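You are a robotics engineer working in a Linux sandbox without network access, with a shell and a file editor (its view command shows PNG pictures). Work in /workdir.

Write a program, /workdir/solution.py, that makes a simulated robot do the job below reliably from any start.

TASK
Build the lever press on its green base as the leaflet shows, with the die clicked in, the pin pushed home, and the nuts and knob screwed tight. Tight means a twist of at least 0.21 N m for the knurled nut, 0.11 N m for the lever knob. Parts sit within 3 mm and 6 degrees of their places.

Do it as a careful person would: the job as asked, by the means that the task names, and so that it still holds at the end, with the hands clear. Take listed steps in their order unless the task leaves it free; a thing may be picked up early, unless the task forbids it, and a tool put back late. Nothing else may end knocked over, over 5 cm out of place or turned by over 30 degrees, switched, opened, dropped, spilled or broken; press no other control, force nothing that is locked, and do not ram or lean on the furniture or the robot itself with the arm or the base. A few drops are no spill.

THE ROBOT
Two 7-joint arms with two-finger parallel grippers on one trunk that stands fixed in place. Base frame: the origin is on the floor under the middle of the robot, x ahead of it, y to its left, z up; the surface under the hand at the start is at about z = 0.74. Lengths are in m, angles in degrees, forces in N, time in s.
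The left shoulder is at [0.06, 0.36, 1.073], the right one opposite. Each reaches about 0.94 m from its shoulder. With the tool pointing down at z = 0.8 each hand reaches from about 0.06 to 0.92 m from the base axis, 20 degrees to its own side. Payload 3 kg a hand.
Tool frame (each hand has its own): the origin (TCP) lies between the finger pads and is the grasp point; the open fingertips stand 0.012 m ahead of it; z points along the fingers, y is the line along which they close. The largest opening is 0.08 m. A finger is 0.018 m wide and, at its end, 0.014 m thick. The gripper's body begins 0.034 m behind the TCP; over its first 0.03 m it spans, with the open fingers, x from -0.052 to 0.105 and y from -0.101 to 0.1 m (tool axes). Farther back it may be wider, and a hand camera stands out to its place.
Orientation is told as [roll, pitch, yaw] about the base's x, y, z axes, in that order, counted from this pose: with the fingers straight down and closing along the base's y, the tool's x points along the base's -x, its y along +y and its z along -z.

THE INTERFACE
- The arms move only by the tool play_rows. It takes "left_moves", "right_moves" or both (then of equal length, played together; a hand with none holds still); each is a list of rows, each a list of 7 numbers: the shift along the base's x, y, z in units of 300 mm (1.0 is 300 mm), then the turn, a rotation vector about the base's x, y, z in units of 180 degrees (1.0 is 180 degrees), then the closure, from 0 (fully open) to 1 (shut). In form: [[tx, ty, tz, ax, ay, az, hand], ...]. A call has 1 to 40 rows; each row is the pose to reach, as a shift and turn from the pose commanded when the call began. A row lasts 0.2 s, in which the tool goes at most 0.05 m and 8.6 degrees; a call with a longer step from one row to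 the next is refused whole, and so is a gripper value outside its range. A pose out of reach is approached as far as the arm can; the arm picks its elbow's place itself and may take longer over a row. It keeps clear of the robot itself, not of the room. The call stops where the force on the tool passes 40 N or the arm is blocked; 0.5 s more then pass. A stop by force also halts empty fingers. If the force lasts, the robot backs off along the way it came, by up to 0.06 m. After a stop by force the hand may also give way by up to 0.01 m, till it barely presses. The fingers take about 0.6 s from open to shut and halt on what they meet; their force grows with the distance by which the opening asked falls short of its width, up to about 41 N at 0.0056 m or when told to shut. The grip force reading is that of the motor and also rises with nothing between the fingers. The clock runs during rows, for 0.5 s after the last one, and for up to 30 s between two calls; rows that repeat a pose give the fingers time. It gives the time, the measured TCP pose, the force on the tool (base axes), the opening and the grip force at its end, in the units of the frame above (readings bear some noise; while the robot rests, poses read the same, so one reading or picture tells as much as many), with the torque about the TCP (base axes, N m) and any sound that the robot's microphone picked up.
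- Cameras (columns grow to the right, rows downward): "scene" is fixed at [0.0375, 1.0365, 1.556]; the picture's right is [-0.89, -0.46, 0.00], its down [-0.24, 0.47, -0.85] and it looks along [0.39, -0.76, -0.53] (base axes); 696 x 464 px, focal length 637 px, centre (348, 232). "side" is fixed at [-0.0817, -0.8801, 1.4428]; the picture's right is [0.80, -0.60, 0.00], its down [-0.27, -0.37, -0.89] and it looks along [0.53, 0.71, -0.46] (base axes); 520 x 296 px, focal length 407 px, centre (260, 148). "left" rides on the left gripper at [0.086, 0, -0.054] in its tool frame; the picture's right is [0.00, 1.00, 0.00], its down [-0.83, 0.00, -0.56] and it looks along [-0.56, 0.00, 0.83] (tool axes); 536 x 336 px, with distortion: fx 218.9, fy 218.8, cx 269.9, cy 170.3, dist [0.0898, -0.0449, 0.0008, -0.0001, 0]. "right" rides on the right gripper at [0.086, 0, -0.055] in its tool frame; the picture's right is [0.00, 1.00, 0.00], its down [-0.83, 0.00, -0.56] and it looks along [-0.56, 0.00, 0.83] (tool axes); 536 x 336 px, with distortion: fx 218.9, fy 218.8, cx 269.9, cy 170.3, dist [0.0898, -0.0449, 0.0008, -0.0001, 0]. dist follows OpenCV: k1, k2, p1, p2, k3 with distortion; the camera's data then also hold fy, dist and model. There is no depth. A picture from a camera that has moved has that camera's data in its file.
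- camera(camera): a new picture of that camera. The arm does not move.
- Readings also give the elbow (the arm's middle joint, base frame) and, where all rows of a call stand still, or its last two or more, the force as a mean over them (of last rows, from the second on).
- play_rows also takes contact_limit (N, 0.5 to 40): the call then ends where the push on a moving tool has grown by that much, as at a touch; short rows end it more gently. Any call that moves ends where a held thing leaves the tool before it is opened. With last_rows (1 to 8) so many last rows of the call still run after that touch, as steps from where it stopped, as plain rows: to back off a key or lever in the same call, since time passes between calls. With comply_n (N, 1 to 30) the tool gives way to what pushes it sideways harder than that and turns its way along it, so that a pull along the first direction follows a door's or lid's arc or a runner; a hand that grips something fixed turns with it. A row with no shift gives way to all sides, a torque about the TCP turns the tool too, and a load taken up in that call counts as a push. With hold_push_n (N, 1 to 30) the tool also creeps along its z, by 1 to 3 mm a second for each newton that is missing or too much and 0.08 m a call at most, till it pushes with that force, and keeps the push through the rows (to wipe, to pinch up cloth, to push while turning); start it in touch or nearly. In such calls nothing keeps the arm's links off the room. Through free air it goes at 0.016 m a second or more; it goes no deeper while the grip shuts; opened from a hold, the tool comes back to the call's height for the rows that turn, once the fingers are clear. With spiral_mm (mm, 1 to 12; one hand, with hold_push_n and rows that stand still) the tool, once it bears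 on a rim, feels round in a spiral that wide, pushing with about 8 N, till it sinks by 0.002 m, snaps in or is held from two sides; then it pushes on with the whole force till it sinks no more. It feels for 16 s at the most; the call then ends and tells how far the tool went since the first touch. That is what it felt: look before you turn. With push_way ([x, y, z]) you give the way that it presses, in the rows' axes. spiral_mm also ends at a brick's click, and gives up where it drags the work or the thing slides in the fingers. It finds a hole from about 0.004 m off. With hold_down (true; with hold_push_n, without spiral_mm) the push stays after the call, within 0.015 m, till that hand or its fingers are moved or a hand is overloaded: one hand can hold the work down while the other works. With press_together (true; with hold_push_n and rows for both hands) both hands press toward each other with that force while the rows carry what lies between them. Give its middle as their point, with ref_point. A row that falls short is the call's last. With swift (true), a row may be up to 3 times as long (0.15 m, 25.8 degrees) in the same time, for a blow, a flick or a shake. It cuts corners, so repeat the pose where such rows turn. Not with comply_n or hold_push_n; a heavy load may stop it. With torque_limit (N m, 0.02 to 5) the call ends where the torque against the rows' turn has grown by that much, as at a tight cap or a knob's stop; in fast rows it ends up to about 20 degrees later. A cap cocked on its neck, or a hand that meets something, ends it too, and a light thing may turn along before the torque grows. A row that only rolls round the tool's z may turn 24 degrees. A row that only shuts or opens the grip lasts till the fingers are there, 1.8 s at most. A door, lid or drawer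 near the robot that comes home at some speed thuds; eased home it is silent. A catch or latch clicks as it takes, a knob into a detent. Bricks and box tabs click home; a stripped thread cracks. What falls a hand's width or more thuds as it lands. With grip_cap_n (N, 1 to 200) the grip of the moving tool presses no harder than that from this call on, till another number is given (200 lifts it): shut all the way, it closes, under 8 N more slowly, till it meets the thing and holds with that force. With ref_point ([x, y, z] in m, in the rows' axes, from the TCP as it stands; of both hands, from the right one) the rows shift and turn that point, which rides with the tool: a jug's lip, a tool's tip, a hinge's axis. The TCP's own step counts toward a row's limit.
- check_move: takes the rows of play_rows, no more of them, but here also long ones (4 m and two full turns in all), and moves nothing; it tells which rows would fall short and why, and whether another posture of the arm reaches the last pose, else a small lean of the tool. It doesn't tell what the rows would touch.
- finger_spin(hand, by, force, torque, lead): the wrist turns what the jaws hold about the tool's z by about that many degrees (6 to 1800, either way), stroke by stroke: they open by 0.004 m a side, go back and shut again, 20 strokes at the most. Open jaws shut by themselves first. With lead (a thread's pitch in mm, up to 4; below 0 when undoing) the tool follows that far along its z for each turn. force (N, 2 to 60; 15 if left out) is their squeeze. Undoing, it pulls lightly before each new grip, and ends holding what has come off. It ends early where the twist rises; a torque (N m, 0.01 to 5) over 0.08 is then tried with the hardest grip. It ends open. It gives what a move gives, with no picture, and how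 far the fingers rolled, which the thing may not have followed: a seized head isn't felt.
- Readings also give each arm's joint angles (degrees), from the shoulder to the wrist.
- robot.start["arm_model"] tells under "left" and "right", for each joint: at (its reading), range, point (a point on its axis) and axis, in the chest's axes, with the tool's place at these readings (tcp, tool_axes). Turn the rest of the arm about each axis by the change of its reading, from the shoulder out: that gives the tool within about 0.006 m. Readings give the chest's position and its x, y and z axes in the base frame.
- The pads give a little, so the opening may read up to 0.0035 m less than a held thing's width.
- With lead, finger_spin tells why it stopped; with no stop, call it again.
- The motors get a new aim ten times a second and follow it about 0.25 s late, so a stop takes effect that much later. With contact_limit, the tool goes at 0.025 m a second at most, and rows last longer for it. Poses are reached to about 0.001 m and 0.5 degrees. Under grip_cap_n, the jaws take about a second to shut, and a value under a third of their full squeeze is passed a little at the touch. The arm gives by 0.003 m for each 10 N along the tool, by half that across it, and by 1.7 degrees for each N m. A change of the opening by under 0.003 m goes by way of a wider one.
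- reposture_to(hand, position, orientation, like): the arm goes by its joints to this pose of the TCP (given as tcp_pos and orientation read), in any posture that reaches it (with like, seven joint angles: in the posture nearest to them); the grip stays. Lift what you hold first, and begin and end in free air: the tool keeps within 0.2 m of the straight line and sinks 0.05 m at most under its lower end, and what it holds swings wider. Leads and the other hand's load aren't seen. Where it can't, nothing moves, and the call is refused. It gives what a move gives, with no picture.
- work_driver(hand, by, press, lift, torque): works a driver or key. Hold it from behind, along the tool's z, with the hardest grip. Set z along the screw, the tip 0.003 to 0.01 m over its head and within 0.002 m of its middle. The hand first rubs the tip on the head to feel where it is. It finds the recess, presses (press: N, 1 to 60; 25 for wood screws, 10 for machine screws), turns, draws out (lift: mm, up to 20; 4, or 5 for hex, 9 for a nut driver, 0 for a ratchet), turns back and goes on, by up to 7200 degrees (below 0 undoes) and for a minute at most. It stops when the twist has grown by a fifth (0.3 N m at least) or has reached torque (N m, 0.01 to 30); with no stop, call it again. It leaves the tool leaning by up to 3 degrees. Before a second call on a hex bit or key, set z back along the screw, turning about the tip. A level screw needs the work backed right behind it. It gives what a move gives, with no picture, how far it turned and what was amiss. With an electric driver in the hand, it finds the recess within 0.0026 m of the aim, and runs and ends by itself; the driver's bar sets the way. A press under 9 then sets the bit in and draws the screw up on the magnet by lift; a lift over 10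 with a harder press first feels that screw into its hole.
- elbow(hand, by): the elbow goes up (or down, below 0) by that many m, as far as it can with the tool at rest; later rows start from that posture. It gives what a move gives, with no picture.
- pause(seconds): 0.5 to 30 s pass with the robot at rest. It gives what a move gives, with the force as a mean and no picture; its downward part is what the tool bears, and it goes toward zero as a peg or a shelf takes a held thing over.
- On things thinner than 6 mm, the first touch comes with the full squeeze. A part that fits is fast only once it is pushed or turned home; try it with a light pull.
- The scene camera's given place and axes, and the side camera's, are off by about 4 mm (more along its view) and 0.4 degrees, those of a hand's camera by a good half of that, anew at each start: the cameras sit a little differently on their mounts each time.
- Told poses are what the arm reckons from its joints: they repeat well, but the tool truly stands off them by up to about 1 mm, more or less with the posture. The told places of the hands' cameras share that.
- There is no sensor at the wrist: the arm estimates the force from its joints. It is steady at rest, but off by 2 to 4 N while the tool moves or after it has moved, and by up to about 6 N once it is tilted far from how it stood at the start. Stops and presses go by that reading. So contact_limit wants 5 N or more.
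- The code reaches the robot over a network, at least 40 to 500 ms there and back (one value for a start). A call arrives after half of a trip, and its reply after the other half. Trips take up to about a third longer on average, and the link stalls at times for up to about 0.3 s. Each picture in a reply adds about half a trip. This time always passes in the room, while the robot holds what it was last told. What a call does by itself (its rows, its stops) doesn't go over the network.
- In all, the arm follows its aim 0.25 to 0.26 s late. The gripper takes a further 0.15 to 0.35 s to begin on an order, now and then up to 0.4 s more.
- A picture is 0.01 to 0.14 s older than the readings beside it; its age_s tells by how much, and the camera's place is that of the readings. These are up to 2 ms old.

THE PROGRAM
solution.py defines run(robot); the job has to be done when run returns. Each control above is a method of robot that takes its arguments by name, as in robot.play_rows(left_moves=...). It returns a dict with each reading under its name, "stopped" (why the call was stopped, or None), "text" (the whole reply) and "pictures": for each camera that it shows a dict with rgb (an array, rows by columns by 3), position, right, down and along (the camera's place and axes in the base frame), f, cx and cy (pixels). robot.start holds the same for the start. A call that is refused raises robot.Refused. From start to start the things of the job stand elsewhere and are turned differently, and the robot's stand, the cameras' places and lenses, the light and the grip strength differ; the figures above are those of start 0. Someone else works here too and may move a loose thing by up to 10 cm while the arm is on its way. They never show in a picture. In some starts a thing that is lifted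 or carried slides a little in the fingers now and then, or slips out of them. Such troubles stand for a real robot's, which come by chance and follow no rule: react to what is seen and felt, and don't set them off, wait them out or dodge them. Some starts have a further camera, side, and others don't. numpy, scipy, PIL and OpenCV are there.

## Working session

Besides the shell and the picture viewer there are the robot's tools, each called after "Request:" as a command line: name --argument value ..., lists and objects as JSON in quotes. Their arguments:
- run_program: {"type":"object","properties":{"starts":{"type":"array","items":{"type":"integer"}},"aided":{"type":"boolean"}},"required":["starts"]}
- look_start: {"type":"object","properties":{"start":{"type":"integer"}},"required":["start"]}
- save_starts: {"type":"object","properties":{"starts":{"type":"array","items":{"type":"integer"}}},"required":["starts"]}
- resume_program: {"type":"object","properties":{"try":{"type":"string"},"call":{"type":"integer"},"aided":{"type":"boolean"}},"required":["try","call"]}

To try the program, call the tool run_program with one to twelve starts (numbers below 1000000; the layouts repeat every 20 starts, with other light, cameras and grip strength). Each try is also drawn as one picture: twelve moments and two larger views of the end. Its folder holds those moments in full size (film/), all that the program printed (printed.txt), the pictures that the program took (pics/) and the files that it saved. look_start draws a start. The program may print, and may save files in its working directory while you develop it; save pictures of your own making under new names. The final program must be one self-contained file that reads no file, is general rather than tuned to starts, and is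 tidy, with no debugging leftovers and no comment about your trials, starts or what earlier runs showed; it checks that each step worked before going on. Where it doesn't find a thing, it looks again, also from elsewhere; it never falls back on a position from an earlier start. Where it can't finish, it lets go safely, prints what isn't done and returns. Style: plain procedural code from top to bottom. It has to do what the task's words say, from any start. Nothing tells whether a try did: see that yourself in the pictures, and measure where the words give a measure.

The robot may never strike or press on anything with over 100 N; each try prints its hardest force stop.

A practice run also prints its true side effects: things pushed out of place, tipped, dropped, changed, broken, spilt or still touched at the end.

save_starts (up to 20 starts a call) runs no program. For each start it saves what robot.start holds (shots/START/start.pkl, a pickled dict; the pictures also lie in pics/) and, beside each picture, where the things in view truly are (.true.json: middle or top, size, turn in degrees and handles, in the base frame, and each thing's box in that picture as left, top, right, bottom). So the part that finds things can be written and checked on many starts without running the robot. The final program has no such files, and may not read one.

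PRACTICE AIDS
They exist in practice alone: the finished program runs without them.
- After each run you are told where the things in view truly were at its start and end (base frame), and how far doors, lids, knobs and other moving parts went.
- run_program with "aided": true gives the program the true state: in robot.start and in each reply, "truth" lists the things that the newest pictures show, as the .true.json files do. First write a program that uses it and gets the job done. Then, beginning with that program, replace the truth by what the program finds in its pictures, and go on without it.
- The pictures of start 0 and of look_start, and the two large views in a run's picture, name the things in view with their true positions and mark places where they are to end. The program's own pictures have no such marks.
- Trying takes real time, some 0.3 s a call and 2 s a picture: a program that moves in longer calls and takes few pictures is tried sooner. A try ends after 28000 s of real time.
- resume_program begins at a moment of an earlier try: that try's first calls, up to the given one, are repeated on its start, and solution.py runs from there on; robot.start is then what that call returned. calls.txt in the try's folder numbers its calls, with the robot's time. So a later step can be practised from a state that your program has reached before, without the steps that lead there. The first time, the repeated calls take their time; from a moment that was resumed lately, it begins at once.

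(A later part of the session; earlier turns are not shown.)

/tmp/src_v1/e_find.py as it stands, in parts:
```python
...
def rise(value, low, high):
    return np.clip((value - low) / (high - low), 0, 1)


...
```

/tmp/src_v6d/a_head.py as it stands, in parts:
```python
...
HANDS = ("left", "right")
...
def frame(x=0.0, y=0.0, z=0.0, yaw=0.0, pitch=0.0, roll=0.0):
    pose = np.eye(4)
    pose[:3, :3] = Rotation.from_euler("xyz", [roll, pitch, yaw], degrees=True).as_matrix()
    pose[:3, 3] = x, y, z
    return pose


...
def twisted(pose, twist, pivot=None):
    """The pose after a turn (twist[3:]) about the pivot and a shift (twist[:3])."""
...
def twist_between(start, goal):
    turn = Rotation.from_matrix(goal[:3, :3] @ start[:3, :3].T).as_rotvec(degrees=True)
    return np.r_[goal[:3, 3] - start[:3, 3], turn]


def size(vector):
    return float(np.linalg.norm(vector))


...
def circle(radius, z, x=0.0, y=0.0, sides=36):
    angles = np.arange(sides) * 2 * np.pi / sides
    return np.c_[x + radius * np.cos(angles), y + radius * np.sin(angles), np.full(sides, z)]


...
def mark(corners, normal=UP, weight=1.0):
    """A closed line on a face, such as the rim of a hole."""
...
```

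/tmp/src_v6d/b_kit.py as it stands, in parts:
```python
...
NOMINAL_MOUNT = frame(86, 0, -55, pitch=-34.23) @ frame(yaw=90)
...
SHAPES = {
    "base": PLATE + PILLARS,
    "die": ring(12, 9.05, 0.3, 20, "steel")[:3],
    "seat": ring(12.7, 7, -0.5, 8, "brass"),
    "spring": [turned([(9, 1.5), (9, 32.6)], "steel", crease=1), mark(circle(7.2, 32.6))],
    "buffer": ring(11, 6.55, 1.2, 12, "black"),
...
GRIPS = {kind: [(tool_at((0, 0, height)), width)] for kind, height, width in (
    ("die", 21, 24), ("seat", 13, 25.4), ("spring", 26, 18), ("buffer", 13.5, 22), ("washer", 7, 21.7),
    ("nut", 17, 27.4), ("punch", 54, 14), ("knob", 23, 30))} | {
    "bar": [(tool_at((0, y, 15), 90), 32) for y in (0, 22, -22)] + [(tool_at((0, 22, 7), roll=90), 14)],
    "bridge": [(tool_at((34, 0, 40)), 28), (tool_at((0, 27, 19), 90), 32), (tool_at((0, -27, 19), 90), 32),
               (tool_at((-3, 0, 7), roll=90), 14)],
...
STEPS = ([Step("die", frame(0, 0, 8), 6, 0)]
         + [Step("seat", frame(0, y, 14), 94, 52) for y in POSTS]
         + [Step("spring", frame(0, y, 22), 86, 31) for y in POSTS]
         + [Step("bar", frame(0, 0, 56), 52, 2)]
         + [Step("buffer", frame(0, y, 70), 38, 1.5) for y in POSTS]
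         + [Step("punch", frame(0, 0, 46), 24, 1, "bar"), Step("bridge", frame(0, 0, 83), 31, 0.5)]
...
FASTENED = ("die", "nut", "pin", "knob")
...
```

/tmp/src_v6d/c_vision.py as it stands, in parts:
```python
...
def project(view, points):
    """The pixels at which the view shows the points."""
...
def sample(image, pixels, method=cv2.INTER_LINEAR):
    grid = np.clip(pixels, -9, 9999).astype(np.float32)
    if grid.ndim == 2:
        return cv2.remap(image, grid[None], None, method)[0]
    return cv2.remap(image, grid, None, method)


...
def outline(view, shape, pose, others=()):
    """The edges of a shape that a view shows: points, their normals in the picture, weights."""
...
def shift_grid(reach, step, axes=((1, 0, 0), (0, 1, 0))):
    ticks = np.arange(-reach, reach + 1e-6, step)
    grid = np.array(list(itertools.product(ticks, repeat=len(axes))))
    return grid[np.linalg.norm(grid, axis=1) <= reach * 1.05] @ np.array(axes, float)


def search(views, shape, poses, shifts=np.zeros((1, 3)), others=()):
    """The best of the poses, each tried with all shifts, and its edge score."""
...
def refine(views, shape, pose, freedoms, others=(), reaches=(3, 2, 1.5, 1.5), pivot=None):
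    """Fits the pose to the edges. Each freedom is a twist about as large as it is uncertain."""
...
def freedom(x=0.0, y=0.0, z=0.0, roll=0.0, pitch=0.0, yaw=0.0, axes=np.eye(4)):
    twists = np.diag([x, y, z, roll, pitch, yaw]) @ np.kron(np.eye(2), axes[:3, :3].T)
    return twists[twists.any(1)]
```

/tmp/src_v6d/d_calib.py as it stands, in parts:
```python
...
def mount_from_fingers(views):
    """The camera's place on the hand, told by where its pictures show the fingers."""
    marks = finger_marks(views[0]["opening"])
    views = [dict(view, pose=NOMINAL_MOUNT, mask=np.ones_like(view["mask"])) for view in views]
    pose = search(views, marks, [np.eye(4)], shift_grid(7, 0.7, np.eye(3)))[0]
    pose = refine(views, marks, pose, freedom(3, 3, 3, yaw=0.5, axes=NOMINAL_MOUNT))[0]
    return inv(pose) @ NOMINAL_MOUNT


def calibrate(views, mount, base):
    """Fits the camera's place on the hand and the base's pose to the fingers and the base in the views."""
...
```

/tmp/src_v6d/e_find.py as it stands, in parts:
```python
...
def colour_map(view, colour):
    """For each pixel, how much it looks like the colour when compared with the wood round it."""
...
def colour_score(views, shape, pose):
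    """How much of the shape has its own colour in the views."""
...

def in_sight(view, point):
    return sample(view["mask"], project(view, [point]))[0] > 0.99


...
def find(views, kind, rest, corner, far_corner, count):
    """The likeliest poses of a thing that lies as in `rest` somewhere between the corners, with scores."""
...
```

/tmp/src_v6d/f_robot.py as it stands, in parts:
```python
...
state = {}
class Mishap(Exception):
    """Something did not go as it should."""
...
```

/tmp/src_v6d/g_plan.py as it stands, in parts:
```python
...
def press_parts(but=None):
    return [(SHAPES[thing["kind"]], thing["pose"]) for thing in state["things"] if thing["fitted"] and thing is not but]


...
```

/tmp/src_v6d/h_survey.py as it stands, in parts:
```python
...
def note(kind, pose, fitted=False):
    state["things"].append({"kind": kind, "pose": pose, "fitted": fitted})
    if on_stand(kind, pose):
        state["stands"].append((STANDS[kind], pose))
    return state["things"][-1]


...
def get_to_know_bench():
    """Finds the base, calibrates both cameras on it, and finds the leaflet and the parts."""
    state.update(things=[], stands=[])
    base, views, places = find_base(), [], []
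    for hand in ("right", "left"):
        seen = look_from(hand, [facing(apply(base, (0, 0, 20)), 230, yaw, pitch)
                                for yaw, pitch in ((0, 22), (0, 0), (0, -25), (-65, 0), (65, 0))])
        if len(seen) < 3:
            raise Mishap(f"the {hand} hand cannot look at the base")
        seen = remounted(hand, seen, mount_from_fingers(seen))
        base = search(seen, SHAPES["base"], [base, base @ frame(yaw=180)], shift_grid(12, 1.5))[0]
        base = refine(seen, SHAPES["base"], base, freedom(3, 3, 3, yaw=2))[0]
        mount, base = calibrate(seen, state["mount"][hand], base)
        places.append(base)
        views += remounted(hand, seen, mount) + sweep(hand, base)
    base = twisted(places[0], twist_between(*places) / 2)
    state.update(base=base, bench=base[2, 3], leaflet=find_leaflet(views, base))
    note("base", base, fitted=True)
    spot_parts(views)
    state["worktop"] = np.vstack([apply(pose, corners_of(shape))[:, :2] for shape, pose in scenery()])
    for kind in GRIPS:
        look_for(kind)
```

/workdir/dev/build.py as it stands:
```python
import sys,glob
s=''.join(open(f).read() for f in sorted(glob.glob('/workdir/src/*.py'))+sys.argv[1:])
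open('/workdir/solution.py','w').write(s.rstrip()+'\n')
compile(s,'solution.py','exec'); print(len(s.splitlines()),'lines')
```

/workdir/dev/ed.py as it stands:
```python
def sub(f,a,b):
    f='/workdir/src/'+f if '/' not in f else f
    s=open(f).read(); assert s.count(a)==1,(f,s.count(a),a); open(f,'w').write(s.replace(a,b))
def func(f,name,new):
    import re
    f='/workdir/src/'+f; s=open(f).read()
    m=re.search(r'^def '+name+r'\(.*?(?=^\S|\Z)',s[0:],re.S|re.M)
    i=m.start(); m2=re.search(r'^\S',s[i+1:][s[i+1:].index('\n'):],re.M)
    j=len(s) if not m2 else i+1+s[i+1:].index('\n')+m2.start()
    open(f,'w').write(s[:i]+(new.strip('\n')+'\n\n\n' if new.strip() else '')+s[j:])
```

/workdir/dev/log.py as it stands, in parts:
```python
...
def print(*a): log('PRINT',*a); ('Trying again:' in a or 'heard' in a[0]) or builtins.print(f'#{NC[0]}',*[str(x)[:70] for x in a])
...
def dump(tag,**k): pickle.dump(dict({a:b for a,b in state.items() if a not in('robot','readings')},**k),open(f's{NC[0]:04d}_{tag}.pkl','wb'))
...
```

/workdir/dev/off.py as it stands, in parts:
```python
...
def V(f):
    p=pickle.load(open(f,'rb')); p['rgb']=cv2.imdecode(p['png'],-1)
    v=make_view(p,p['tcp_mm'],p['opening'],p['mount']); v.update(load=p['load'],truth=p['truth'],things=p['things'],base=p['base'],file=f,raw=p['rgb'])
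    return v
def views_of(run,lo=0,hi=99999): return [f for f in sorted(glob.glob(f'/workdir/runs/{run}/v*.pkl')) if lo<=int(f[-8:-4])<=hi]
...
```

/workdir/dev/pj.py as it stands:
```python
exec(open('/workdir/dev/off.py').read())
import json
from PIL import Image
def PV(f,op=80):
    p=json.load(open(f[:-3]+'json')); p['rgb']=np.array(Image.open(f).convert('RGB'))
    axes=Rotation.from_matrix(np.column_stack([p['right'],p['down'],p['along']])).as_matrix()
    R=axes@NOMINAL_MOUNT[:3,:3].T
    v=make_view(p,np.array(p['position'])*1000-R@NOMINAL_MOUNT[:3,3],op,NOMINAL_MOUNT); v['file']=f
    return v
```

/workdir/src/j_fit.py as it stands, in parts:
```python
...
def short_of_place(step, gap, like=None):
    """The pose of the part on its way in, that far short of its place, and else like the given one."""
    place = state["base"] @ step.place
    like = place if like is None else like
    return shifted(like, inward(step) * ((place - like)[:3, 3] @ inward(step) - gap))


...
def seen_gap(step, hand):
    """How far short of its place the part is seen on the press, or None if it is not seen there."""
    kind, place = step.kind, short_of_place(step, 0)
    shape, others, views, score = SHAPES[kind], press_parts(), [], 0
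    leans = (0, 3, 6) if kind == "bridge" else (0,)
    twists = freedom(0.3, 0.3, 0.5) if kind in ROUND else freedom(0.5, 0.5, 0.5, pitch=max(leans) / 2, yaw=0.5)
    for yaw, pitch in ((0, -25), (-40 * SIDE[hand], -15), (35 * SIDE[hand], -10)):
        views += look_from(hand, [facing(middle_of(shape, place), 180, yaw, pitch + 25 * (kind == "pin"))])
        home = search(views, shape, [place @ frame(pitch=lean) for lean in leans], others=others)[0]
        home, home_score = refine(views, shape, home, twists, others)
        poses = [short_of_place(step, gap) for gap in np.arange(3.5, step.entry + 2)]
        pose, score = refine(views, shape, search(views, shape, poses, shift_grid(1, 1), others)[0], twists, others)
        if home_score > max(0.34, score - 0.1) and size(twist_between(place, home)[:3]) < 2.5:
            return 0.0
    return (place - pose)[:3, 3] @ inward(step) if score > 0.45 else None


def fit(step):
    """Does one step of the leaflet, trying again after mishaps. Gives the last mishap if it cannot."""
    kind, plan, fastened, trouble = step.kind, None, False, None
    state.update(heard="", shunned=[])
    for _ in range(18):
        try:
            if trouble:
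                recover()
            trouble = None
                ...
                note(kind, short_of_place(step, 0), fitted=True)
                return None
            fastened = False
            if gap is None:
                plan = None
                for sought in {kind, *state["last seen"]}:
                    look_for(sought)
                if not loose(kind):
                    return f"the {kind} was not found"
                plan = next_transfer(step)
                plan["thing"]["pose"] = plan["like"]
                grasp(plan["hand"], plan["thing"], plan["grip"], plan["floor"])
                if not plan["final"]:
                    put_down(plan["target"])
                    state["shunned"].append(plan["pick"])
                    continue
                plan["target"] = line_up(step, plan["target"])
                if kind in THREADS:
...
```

```bash
cd /workdir; sed -n 20,125p src/b_kit.py; cat > /tmp/t4.py <<'E'
exec(open('/workdir/dev/off.py').read())
import re
rows=[]
for f in sorted(glob.glob('/workdir/runs/0[234]*/log.txt')):
    run=f.split('/')[-2]
    if int(run[:3])<21: continue
    for l in open(f):
        m=re.search(r'#(\d+)\s+CHECK (washer) (\S+) home (\S+) \[.*?\] raised (\S+)',l)
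        if not m: continue
        n=int(m[1]); fs=views_of(run,0,n)[-3:] if m[3]!='0.0' else views_of(run,0,n)[-1:]
        vs=[V(x) for x in fs]
        state.update(things=vs[0]['things'],base=vs[0]['base'],stands=[])
        k=sum(t['fitted'] for t in state['things'] if t['kind']=='washer'); W=[s for s in STEPS if s.kind=='washer']
        for j in range(k,2):
            place=short_of_place(W[j],0); there=m[3]=='0.0' and j==k
            for c in range(1,len(vs)+1):
                home,hs=refine(vs[:c],SHAPES['washer'],place,freedom(.3,.3,.5),press_parts())
                vals=[]
                for v in vs[:c]:
                    pts=outline(v,[mark(circle(8.3,3))],home,press_parts())[0]
                    ref=outline(v,[mark([(-8,y,0),(8,y,0)]) for y in (-np.sign(W[j].place[1,3])*16,)],home,press_parts())[0]
                    a=np.log(sample(v['rgb'],project(v,pts))+8); b=np.log(sample(v['rgb'],project(v,ref))+8) if len(ref) else a*np.nan
                    vals.append([np.median(a[:,1]-a[:,0]),np.median(b[:,1]-b[:,0]),sample(colour_map(v,'green'),project(v,pts)).mean()])
                rows.append((there,j==k,hs,*np.nanmean(vals,0),colour_score(vs[:c],SHAPES['washer'],home),run,n))
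pickle.dump(rows,open('/tmp/rows.pkl','wb'))
for there,own in ((1,1),(0,1),(0,0)):
    A=np.array([r[2:7] for r in rows if r[0]==there and r[1]==own]); A=np.c_[A,A[:,2]-A[:,1]]
    print(there,own,len(A),'edge, g-r, ref g-r, green, steel, ref-own'); print(np.nanpercentile(A,[0,5,50,95,100],axis=0))
E
time python /tmp/t4.py
```

```text
POSTS = (48.0, -48.0)
PLATE = [box((-47.85, 47.85), (-79.8, 79.8), (0.8, 14), "green", 0),
         mark([(-42.6, -35.2, 14.7), (-29.3, -35.2, 14.7), (-29.3, 35.2, 14.7), (-42.6, 35.2, 14.7)], weight=2),
         mark(circle(12.6, 14), weight=0.3)]
PLATE += [mark(circle(4.3, 15.4, x, y, 14), weight=0.5) for x in (38, -38) for y in (70, -70)]
LABEL = [box((-42.6, -29.3), (-35.2, 35.2), (14, 14.7))]
PILLARS = [turned(profile, y=y, crease=0) for y in POSTS
           for profile in ([(6, 14), (6, 82), (5, 83)], [(4, 83), (4, 106.5), (2.8, 108)])]
SHAPES = {
    "base": PLATE + PILLARS,
    "die": ring(12, 9.05, 0.3, 20, "steel")[:3],
    "seat": ring(12.7, 7, -0.5, 8, "brass"),
    "spring": [turned([(9, 1.5), (9, 32.6)], "steel", crease=1), mark(circle(7.2, 32.6))],
    "buffer": ring(11, 6.55, 1.2, 12, "black"),
    "washer": ring(10.85, 4.6, -0.3, 5, "steel"),
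    "nut": [turned([(13.45, 5), (13.45, 16)], "brass"), turned([(8, 0), (8, 5)]),
            mark(circle(4.9, 16)), mark(circle(4.9, 0), -UP)],
    "punch": [turned([(7, 24), (7, 66.4)], "steel", crease=0), turned([(7, 66.4), (5.55, 68)], "steel", crease=1),
              turned([(4, 0), (5, 1), (5, 24)], "steel")],
    "knob": [turned([(11.5, 8), (14.5, 14), (15, 22), (14.2, 28), (8.7, 34.5), (3, 36)], "red", crease=0),
             turned([(8.3, 0), (8.3, 8)], crease=0)],
    "bar": [box((-16, 16), (-66, 66), (0.6, 14), "blue"), mark(circle(5.45, 14))]
    + [mark(circle(6.6, 14, y=y)) for y in POSTS],
    "bridge": [box((-15.9, 15.9), (-66, 66), (0.5, 14), "green", 0.3), box((15, 23), (-14, 14), (0.5, 14), crease=0),
               box((22.1, 45.9), (-13.9, 13.9), (0.5, 31.6), crease=0), mark(circle(7.5, 14))]
    + [mark(circle(4.5, 14, y=y), weight=2) for y in POSTS]
    + [solid([(x, side * y, z) for x, y, z in itertools.product((22.1, 45.9), (6.5, 13.9), (30, 46.5))]
             + [(x, side * y, 49.5) for x in (24, 45) for y in (8.5, 13.9)], crease=0) for side in (1, -1)]
    + [cross_hole(34, y, 38.6, 3.6) for y in (13.9, -13.9)],
    "lever": [box((-81.1, 58), (-6.1, 6.1), (0.5, 14), "steel"), box((26.3, 32.4), (-9.9, 9.9), (0.5, 14), crease=0),
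              box((57.8, 80.9), (-13.9, 13.9), (0.5, 20), "steel"), turned([(2.9, 14), (2.9, 19), (2.1, 20)], x=-72)]
    + [cross_hole(45, y, 7, 3.6) for y in (6.1, -6.1)],
    "pin": [solid(np.vstack([circle(8, y, 0, 7, 6)[:, [0, 2, 1]] for y in (-9.8, 9.8)]), "brass"),
            solid(np.vstack([circle(r, y, 0, 7, 24)[:, [0, 2, 1]] for r, y in ((2.3, 9.8), (2.3, 39), (1.6, 42.4))]),
                  "steel", 0)],
}
# Upright, the punch has its tip out of sight and its shaft mirrors the wood.
UPRIGHT_PUNCH = [dict(SHAPES["punch"][0], colour=None), SHAPES["punch"][1]]
# A spring is seen through, and its coils tell as much as its outline.
COILS = [mark(circle(7.8, z, sides=18), normal) for z in range(4, 32, 2) for normal in (UP, -UP)]
STANDS = {"washer": [turned([(20, -18), (20, -11)]), turned([(6, -11), (6, 7)])],
          "punch": [turned([(27, -6), (27, 22)])]}
ROUND = ("die", "seat", "spring", "buffer", "washer", "nut", "punch", "knob")
REVERSIBLE = ("seat", "spring", "buffer", "washer", "bar")
# How high over the bench the parts on stands are, and the tops of the press's plates.
ON_STAND = {"washer": 18.0, "punch": 6.0}
PLATE_TOPS = {"base": 14, "bar": 70, "bridge": 97}
# How a part can lie: pitch, roll and its rank, which is the number of new grips it takes to stand it up.
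RESTS = dict.fromkeys(ROUND, [(0, 0, 0), (90, 0, 1)]) | {
    "die": [(0, 0, 0), (90, 0, 1), (180, 0, 2)],
    "nut": [(0, 0, 0), (90, 0, 1), (180, 0, 2)],
    "bar": [(0, 0, 0), (0, 90, 1), (90, 0, 2)],
    "bridge": [(0, 0, 0), (-90, 0, 1), (-138.3, 0, 1), (90, 0, 1), (60, 90, 2), (60, -90, 2)],
    "lever": [(0, 0, 0), (90, 0, 1), (-3.2, 90, 2), (-3.2, -90, 2), (0, 180, 2)],
    "pin": [(0, 0, 0), (0, 90, 1)],
}
# Where the tool holds a part, and the width between the pads. The first grip is the one for fitting it.
GRIPS = {kind: [(tool_at((0, 0, height)), width)] for kind, height, width in (
    ("die", 21, 24), ("seat", 13, 25.4), ("spring", 26, 18), ("buffer", 13.5, 22), ("washer", 7, 21.7),
    ("nut", 17, 27.4), ("punch", 54, 14), ("knob", 23, 30))} | {
    "bar": [(tool_at((0, y, 15), 90), 32) for y in (0, 22, -22)] + [(tool_at((0, 22, 7), roll=90), 14)],
    "bridge": [(tool_at((34, 0, 40)), 28), (tool_at((0, 27, 19), 90), 32), (tool_at((0, -27, 19), 90), 32),
               (tool_at((-3, 0, 7), roll=90), 14)],
    "lever": [(tool_at((x, 0, 13.5)), 12) for x in (12, -10, 45)] + [(tool_at((-10, 0, 7), roll=90), 14)],
    "pin": [(tool_at((0, -2, 13), 90), 16)],
}
# The leaflet's steps: the part, its place on the base, how far short of that it enters and is let go,
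# and the thing that guides it. The pin goes in rolled about its axis, so that the fingers pass the nut.
Step = collections.namedtuple("Step", "kind place entry release guide", defaults=["base"])
STEPS = ([Step("die", frame(0, 0, 8), 6, 0)]
         + [Step("seat", frame(0, y, 14), 94, 52) for y in POSTS]
         + [Step("spring", frame(0, y, 22), 86, 31) for y in POSTS]
         + [Step("bar", frame(0, 0, 56), 52, 2)]
         + [Step("buffer", frame(0, y, 70), 38, 1.5) for y in POSTS]
         + [Step("punch", frame(0, 0, 46), 24, 1, "bar"), Step("bridge", frame(0, 0, 83), 31, 0.5)]
         + [Step("washer", frame(0, y, 97), 11, 7) for y in POSTS]
         + [Step("nut", frame(0, y, 102), 7, 7) for y in POSTS]
         + [Step("lever", frame(-11, 0, 114.3), 18.7, 0.7, "bridge"),
            Step("pin", frame(34, -24, 121.3, pitch=12) @ frame(z=-7), 33, 0, "bridge"),
            Step("knob", frame(-83, 0, 127), 7, 6, "bridge")])
FASTENED = ("die", "nut", "pin", "knob")
# A thread's pitch, the twist that counts as tight (N m), the length of a stroke that measures it,
# and the hardest grip (N), with which the fingers slip before the thread can strip.
THREADS = {"nut": (1.25, 0.21, 120, 36), "knob": (1.0, 0.11, 60, 17)}


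1 1 80 edge, g-r, ref g-r, green, steel, ref-own
[[ 0.39 -0.1   0.03  0.    0.7   0.13]
 [ 0.43 -0.06  0.13  0.    0.79  0.16]
 [ 0.52 -0.02  0.25  0.    0.87  0.27]
 [ 0.59  0.03  0.37  0.03  0.95  0.36]
 [ 0.63  0.06  0.39  0.04  0.98  0.4 ]]
0 1 27 edge, g-r, ref g-r, green, steel, ref-own
[[ 0.16  0.11  0.1   0.41  0.31 -0.02]
 [ 0.17  0.16  0.13  0.51  0.33 -0.02]
 [ 0.21  0.31  0.34  0.93  0.42  0.01]
 [ 0.27  0.37  0.4   0.97  0.74  0.05]
 [ 0.31  0.4   0.4   0.98  0.88  0.06]]
0 0 49 edge, g-r, ref g-r, green, steel, ref-own
[[0.03 0.12 0.14 0.46 0.29 0.02]
 [0.1  0.21 0.23 0.72 0.3  0.02]
 [0.16 0.3  0.32 0.92 0.36 0.04]
 [0.21 0.37 0.41 0.98 0.49 0.06]
 [0.24 0.4  0.43 1.   0.55 0.06]]/tmp/t4.py:24: RuntimeWarning: Mean of empty slice
  rows.append((there,j==k,hs,*np.nanmean(vals,0),colour_score(vs[:c],SHAPES['washer'],home),run,n))

real	0m5.634s
user	0m5.509s
sys	0m0.140s
```

```bash
cd /workdir; cat dev/ed.py; cat > /tmp/e.py <<'E'
exec(open('/workdir/dev/ed.py').read())
sub('src/d_calib.py','''    """The camera's place on the hand, told by where its pictures show the fingers."""''','''    """The camera's place on the hand, told by where its pictures show the fingers. It is least sure along its view."""''')
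sub('src/d_calib.py','''shift_grid(7, 0.7, np.eye(3))''','''shift_grid(8.4, 0.6, (NOMINAL_MOUNT[:3, :3] * [1, 1, 2]).T)''')
sub('src/h_survey.py','''    base = twisted(places[0], twist_between(*places) / 2)
''','''    if size(twist_between(*places)) > 4:
        raise Mishap("the two hands do not see the base at the same place")
    base = twisted(places[0], twist_between(*places) / 2)
''')
sub('src/b_kit.py','''FASTENED = ("die", "nut", "pin", "knob")
''','''FASTENED = ("die", "nut", "pin", "knob")
# The edge score from which a part counts as seen in its place.
SEEN_FROM = dict.fromkeys(GRIPS, 0.34) | dict.fromkeys(("spring", "punch", "washer", "knob"), 0.25) | {"buffer": 0.42}
''')
sub('src/e_find.py','''def in_sight(view, point):''','''def bare_bridge(views, kind, pose):
    """How much of the green bridge shows where a washer should cover it."""
    return colour_score(views, [dict(SHAPES[kind][0], colour="green")], pose) if kind == "washer" else 0.0


def in_sight(view, point):''')
sub('src/j_fit.py','''        if home_score > max(0.34, score - 0.1) and size(twist_between(place, home)[:3]) < 2.5:
''','''        least = max(SEEN_FROM[kind] + 0.4 * rise(bare_bridge(views, kind, home), 0.12, 0.4), score - 0.1)
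        if home_score > least and size(twist_between(place, home)[:3]) < 2.5:
''')
sub('src/j_fit.py','''def fit(step):''','''def last_look(step):
    """A part that is found nowhere else may be in its place after all. Tells what is wrong if it is not."""
    if step.kind in FASTENED or all(seen_gap(step, hand) != 0 for hand in HANDS):
        return f"the {step.kind} was not found"
    note(step.kind, short_of_place(step, 0), fitted=True)
    return None


def fit(step):''')
sub('src/j_fit.py','''                    return f"the {kind} was not found"
''','''                    return last_look(step)
''')
E
python /tmp/e.py; diff -r /tmp/src_v6d src | grep -c '^[<>]'; sed -i "s/colour_score(vs\[:c\],SHAPES\['washer'\],home)/bare_bridge(vs[:c],'washer',home)/" /tmp/t4.py; python /tmp/t4.py 2>/dev/null
cat > /tmp/t5.py <<'E'
exec(open('/workdir/dev/pj.py').read())
for d in sorted(glob.glob('/workdir/runs/04[45]*/pics/'))+sorted(glob.glob('/workdir/runs/03[69]*/pics/')):
    fs=sorted(glob.glob(d+'*.png'),key=lambda f:int(os.path.basename(f).split('_')[0])); fs=[f for f in fs if '/000_' not in f]
    views=[]
    for f in fs[:2]:
        seen=[PV(f)]; m=mount_from_fingers(seen); views+=[dict(v,pose=v['tool']@m) for v in seen]
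    s,base=max(find(views,'base',frame(z=740),(200,-550),(950,550),3),key=first); P=[]; S=[]
    R=[f for f in fs[2:] if 'right' in f][:5]; L=[f for f in fs[2:] if 'left' in f][:5]
    for ff in (R,L):
        seen=[PV(f) for f in ff]
        m=mount_from_fingers(seen); seen=[dict(v,pose=v['tool']@m) for v in seen]
        base=search(seen,SHAPES['base'],[base,base@frame(yaw=180)],shift_grid(12,1.5))[0]
        base=refine(seen,SHAPES['base'],base,freedom(3,3,3,yaw=2))[0]
        m,base=calibrate(seen,m,base); P.append(base); S.append(min(search([dict(v,pose=v['tool']@m)],SHAPES['base'],[base])[1] for v in seen))
    print(d[14:-6],round(s,2),twist_between(*P)[[0,1,2,5]],round(size(twist_between(*P)),2),np.round(S,2))
E
time python /tmp/t5.py
```

```text
def sub(f,a,b):
    f='/workdir/src/'+f if '/' not in f else f
    s=open(f).read(); assert s.count(a)==1,(f,s.count(a),a); open(f,'w').write(s.replace(a,b))
def func(f,name,new):
    import re
    f='/workdir/src/'+f; s=open(f).read()
    m=re.search(r'^def '+name+r'\(.*?(?=^\S|\Z)',s[0:],re.S|re.M)
    i=m.start(); m2=re.search(r'^\S',s[i+1:][s[i+1:].index('\n'):],re.M)
    j=len(s) if not m2 else i+1+s[i+1:].index('\n')+m2.start()
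    open(f,'w').write(s[:i]+(new.strip('\n')+'\n\n\n' if new.strip() else '')+s[j:])
26
1 1 80 edge, g-r, ref g-r, green, steel, ref-own
[[ 0.39 -0.1   0.03  0.    0.01  0.13]
 [ 0.43 -0.06  0.13  0.    0.05  0.16]
 [ 0.52 -0.02  0.25  0.    0.17  0.27]
 [ 0.59  0.03  0.37  0.03  0.24  0.36]
 [ 0.63  0.06  0.39  0.04  0.26  0.4 ]]
0 1 27 edge, g-r, ref g-r, green, steel, ref-own
[[ 0.16  0.11  0.1   0.41  0.29 -0.02]
 [ 0.17  0.16  0.13  0.51  0.33 -0.02]
 [ 0.21  0.31  0.34  0.93  0.65  0.01]
 [ 0.27  0.37  0.4   0.97  0.7   0.05]
 [ 0.31  0.4   0.4   0.98  0.73  0.06]]
0 0 49 edge, g-r, ref g-r, green, steel, ref-own
[[0.03 0.12 0.14 0.46 0.38 0.02]
 [0.1  0.21 0.23 0.72 0.53 0.02]
 [0.16 0.3  0.32 0.92 0.64 0.04]
 [0.21 0.37 0.41 0.98 0.71 0.06]
 [0.24 0.4  0.43 1.   0.72 0.06]]
044_start135 0.76 [ 0.89 -0.53 -0.76 -0.01] 1.28 [0.79 0.77]
044_start136 0.85 [-0.53 -1.01  0.42  0.02] 1.21 [0.82 0.81]
044_start137 0.84 [ 0.79 -1.09  0.35 -0.08] 1.39 [0.79 0.8 ]
044_start138 0.79 [ 1.48  0.26 -1.    0.1 ] 1.8 [0.78 0.76]
044_start139 0.73 [ 0.22 -1.19 -1.22 -0.03] 1.72 [0.79 0.81]
044_start141 0.8 [-0.67 -2.07  0.33 -0.12] 2.21 [0.8  0.81]
045_start142 0.79 [-1.02  1.36 -0.57 -0.05] 1.8 [0.81 0.79]
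045_start143 0.79 [-0.59 -1.66 -0.64 -0.09] 1.88 [0.78 0.81]
045_start146 0.71 [ 1.99 -1.54 -0.04 -0.15] 2.52 [0.78 0.82]
045_start147 0.82 [-1.51 -0.19 -0.6  -0.05] 1.64 [0.82 0.82]
045_start149 0.73 [-0.7  -0.43 -0.78 -0.18] 1.15 [0.83 0.83]
045_start151 0.76 [-1.94  0.12  0.08 -0.04] 1.95 [0.81 0.82]
036_start120 0.74 [-0.81  0.99 -0.07 -0.05] 1.28 [0.6  0.81]
036_start122 0.83 [-1.71 -0.29 -0.77 -0.03] 1.89 [0.83 0.83]
036_start124 0.76 [ 2.02  0.21 -0.31  0.16] 2.07 [0.81 0.8 ]
036_start125 0.76 [-0.74 -1.76 -0.2   0.32] 1.94 [0.81 0.73]
036_start128 0.8 [ 0.96  1.15 -0.48 -0.  ] 1.58 [0.81 0.81]
036_start130 0.81 [-0.05  1.15 -1.14 -0.08] 1.63 [0.78 0.78]
036_start132 0.82 [ 0.04 -1.48  0.02  0.04] 1.48 [0.82 0.82]
036_start133 0.78 [-1.6   0.23 -0.12 -0.07] 1.63 [0.82 0.82]
039_start15 0.68 [ 1.74  0.22 -0.99  0.13] 2.02 [0.77 0.78]
039_start16 0.82 [-2.93 -0.04 -1.66 -0.27] 3.38 [0.81 0.83]
039_start17 0.84 [ 1.11  1.6  -0.39 -0.05] 1.98 [0.82 0.8 ]
039_start18 0.79 [-1.39  1.77 -1.18  0.11] 2.54 [0.8 0.8]
039_start19 0.78 [-2.51  0.53 -2.44  0.17] 3.54 [0.78 0.79]
039_start7 0.74 [ 0.57 -1.53 -0.73  0.24] 1.81 [0.83 0.77]
real	2m36.511s
user	2m38.050s
sys	0m9.128s
```

```bash
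cd /workdir; cat > /tmp/e.py <<'E'
exec(open('/workdir/dev/ed.py').read())
func('e_find.py','bare_bridge','''
def bare_bridge(views, kind, pose, others):
    """How much of the green bridge shows where a washer should cover it."""
    face = [mark(circle(8.3, 3))]
    shown = [(view, outline(view, face, pose, others)[0]) for view in views if kind == "washer"]
    greens = [sample(colour_map(view, "green"), project(view, points)).mean() for view, points in shown if len(points)]
    return np.mean(greens) if greens else 0.0
''')
sub('j_fit.py','''0.4 * rise(bare_bridge(views, kind, home), 0.12, 0.4)''','''0.5 * bare_bridge(views, kind, home, others)''')
sub('h_survey.py','''size(twist_between(*places)) > 4:''','''size(twist_between(*places)) > 6:''')
E
python /tmp/e.py; python - <<'E'
import re,glob,collections,numpy as np
D=collections.defaultdict(list)
for f in sorted(glob.glob('/workdir/runs/0[1234]*/log.txt')):
    if int(f.split('/')[-2][:3])<18: continue
    for l in open(f):
        m=re.search(r'#(\d+)\s+CHECK (\w+) 0.0 home (\S+) \[(.*?)\] raised (\S+)',l)
        if m: D[m[2]].append((round(float(np.linalg.norm(np.array(m[4].split(),float)[:3])),1),f.split('/')[-2][-8:]))
for k,v in D.items(): print(k,np.median([x[0] for x in v]),sorted(v)[-4:])
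E
grep -n "def press_parts" -A6 src/g_plan.py; grep -n "def look(" -A12 src/f_robot.py
```

```text
die 0.5 [(1.2, '_start16'), (1.2, 'start125'), (1.4, '_start44'), (1.4, 'start107')]
seat 0.7 [(1.4, '_start85'), (1.5, '_start28'), (1.5, 'start107'), (1.9, '_start15')]
spring 0.5 [(1.0, 'start133'), (1.1, '_start16'), (1.1, '_start17'), (1.1, 'start107')]
bar 0.6 [(1.0, 'start106'), (1.1, '_start19'), (1.2, '_start16'), (1.3, '_start44')]
buffer 0.5 [(0.9, '_start61'), (1.0, '_start60'), (1.0, '_start82'), (1.2, 'start120')]
punch 0.7 [(1.3, '_start38'), (1.3, '_start76'), (1.3, 'start132'), (1.5, 'start107')]
bridge 1.05 [(1.3, 'start110'), (1.4, '_start76'), (1.6, '9_start7'), (1.6, 'start106')]
washer 0.5 [(1.0, '_start29'), (1.0, '_start73'), (1.0, 'start109'), (1.1, 'start110')]
nut 0.3 [(0.8, '_start88'), (0.8, 'start107'), (0.8, 'start107'), (0.9, '_start73')]
lever 1.0 [(1.3, 'start125'), (1.4, '_start29'), (1.5, '_start73'), (1.7, '_start82')]
pin 0.9 [(1.3, 'start125'), (1.4, '_start66'), (1.5, 'start124'), (1.7, 'start103')]
knob 0.4 [(0.7, '_start47'), (0.7, '_start72'), (0.9, '_start57'), (0.9, '_start76')]
21:def press_parts(but=None):
22-    return [(SHAPES[thing["kind"]], thing["pose"]) for thing in state["things"] if thing["fitted"] and thing is not but]
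23-
24-
25-def neighbours(pose, but=None):
26-    return [(shape, place) for shape, place in scenery(but) if size((place - pose)[:2, 3]) < 190]
27-
183:def look(hand):
184-    picture = call("camera", camera=hand)["pictures"][hand]
185-    return make_view(picture, tool(hand)[:3, 3], opening(hand), state["mount"][hand])
186-
187-
```

```bash
cd /workdir; sed -i "s/bare_bridge(vs\[:c\],'washer',home)/bare_bridge(vs[:c],'washer',home,press_parts())/" /tmp/t4.py; python /tmp/t4.py 2>/dev/null | head -12; python dev/build.py; awk 'length>120' solution.py; python -m pyflakes solution.py 2>/dev/null; python -c "import solution"; rm -rf /tmp/src_v7; cp -r src /tmp/src_v7; cp solution.py /tmp/solution_v7.py; diff /tmp/solution_v6d.py solution.py
```

```text
1 1 80 edge, g-r, ref g-r, green, steel, ref-own
[[ 0.39 -0.1   0.03  0.    0.    0.13]
 [ 0.43 -0.06  0.13  0.    0.    0.16]
 [ 0.52 -0.02  0.25  0.    0.    0.27]
 [ 0.59  0.03  0.37  0.03  0.03  0.36]
 [ 0.63  0.06  0.39  0.04  0.04  0.4 ]]
0 1 27 edge, g-r, ref g-r, green, steel, ref-own
[[ 0.16  0.11  0.1   0.41  0.41 -0.02]
 [ 0.17  0.16  0.13  0.51  0.51 -0.02]
 [ 0.21  0.31  0.34  0.93  0.93  0.01]
 [ 0.27  0.37  0.4   0.97  0.97  0.05]
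 [ 0.31  0.4   0.4   0.98  0.98  0.06]]
1918 lines
259a260,261
> # The edge score from which a part counts as seen in its place.
> SEEN_FROM = dict.fromkeys(GRIPS, 0.34) | dict.fromkeys(("spring", "punch", "washer", "knob"), 0.25) | {"buffer": 0.42}
436c438
<     """The camera's place on the hand, told by where its pictures show the fingers."""
---
>     """The camera's place on the hand, told by where its pictures show the fingers. It is least sure along its view."""
439c441
<     pose = search(views, marks, [np.eye(4)], shift_grid(7, 0.7, np.eye(3)))[0]
---
>     pose = search(views, marks, [np.eye(4)], shift_grid(8.4, 0.6, (NOMINAL_MOUNT[:3, :3] * [1, 1, 2]).T))[0]
532a535,542
> def bare_bridge(views, kind, pose, others):
>     """How much of the green bridge shows where a washer should cover it."""
>     face = [mark(circle(8.3, 3))]
>     shown = [(view, outline(view, face, pose, others)[0]) for view in views if kind == "washer"]
>     greens = [sample(colour_map(view, "green"), project(view, points)).mean() for view, points in shown if len(points)]
>     return np.mean(greens) if greens else 0.0
> 
> 
1363a1374,1375
>     if size(twist_between(*places)) > 6:
>         raise Mishap("the two hands do not see the base at the same place")
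1814c1826,1827
<         if home_score > max(0.34, score - 0.1) and size(twist_between(place, home)[:3]) < 2.5:
---
>         least = max(SEEN_FROM[kind] + 0.5 * bare_bridge(views, kind, home, others), score - 0.1)
>         if home_score > least and size(twist_between(place, home)[:3]) < 2.5:
1818a1832,1839
> def last_look(step):
>     """A part that is found nowhere else may be in its place after all. Tells what is wrong if it is not."""
>     if step.kind in FASTENED or all(seen_gap(step, hand) != 0 for hand in HANDS):
>         return f"the {step.kind} was not found"
>     note(step.kind, short_of_place(step, 0), fitted=True)
>     return None
> 
> 
1838c1859
<                     return f"the {kind} was not found"
---
>                     return last_look(step)
```

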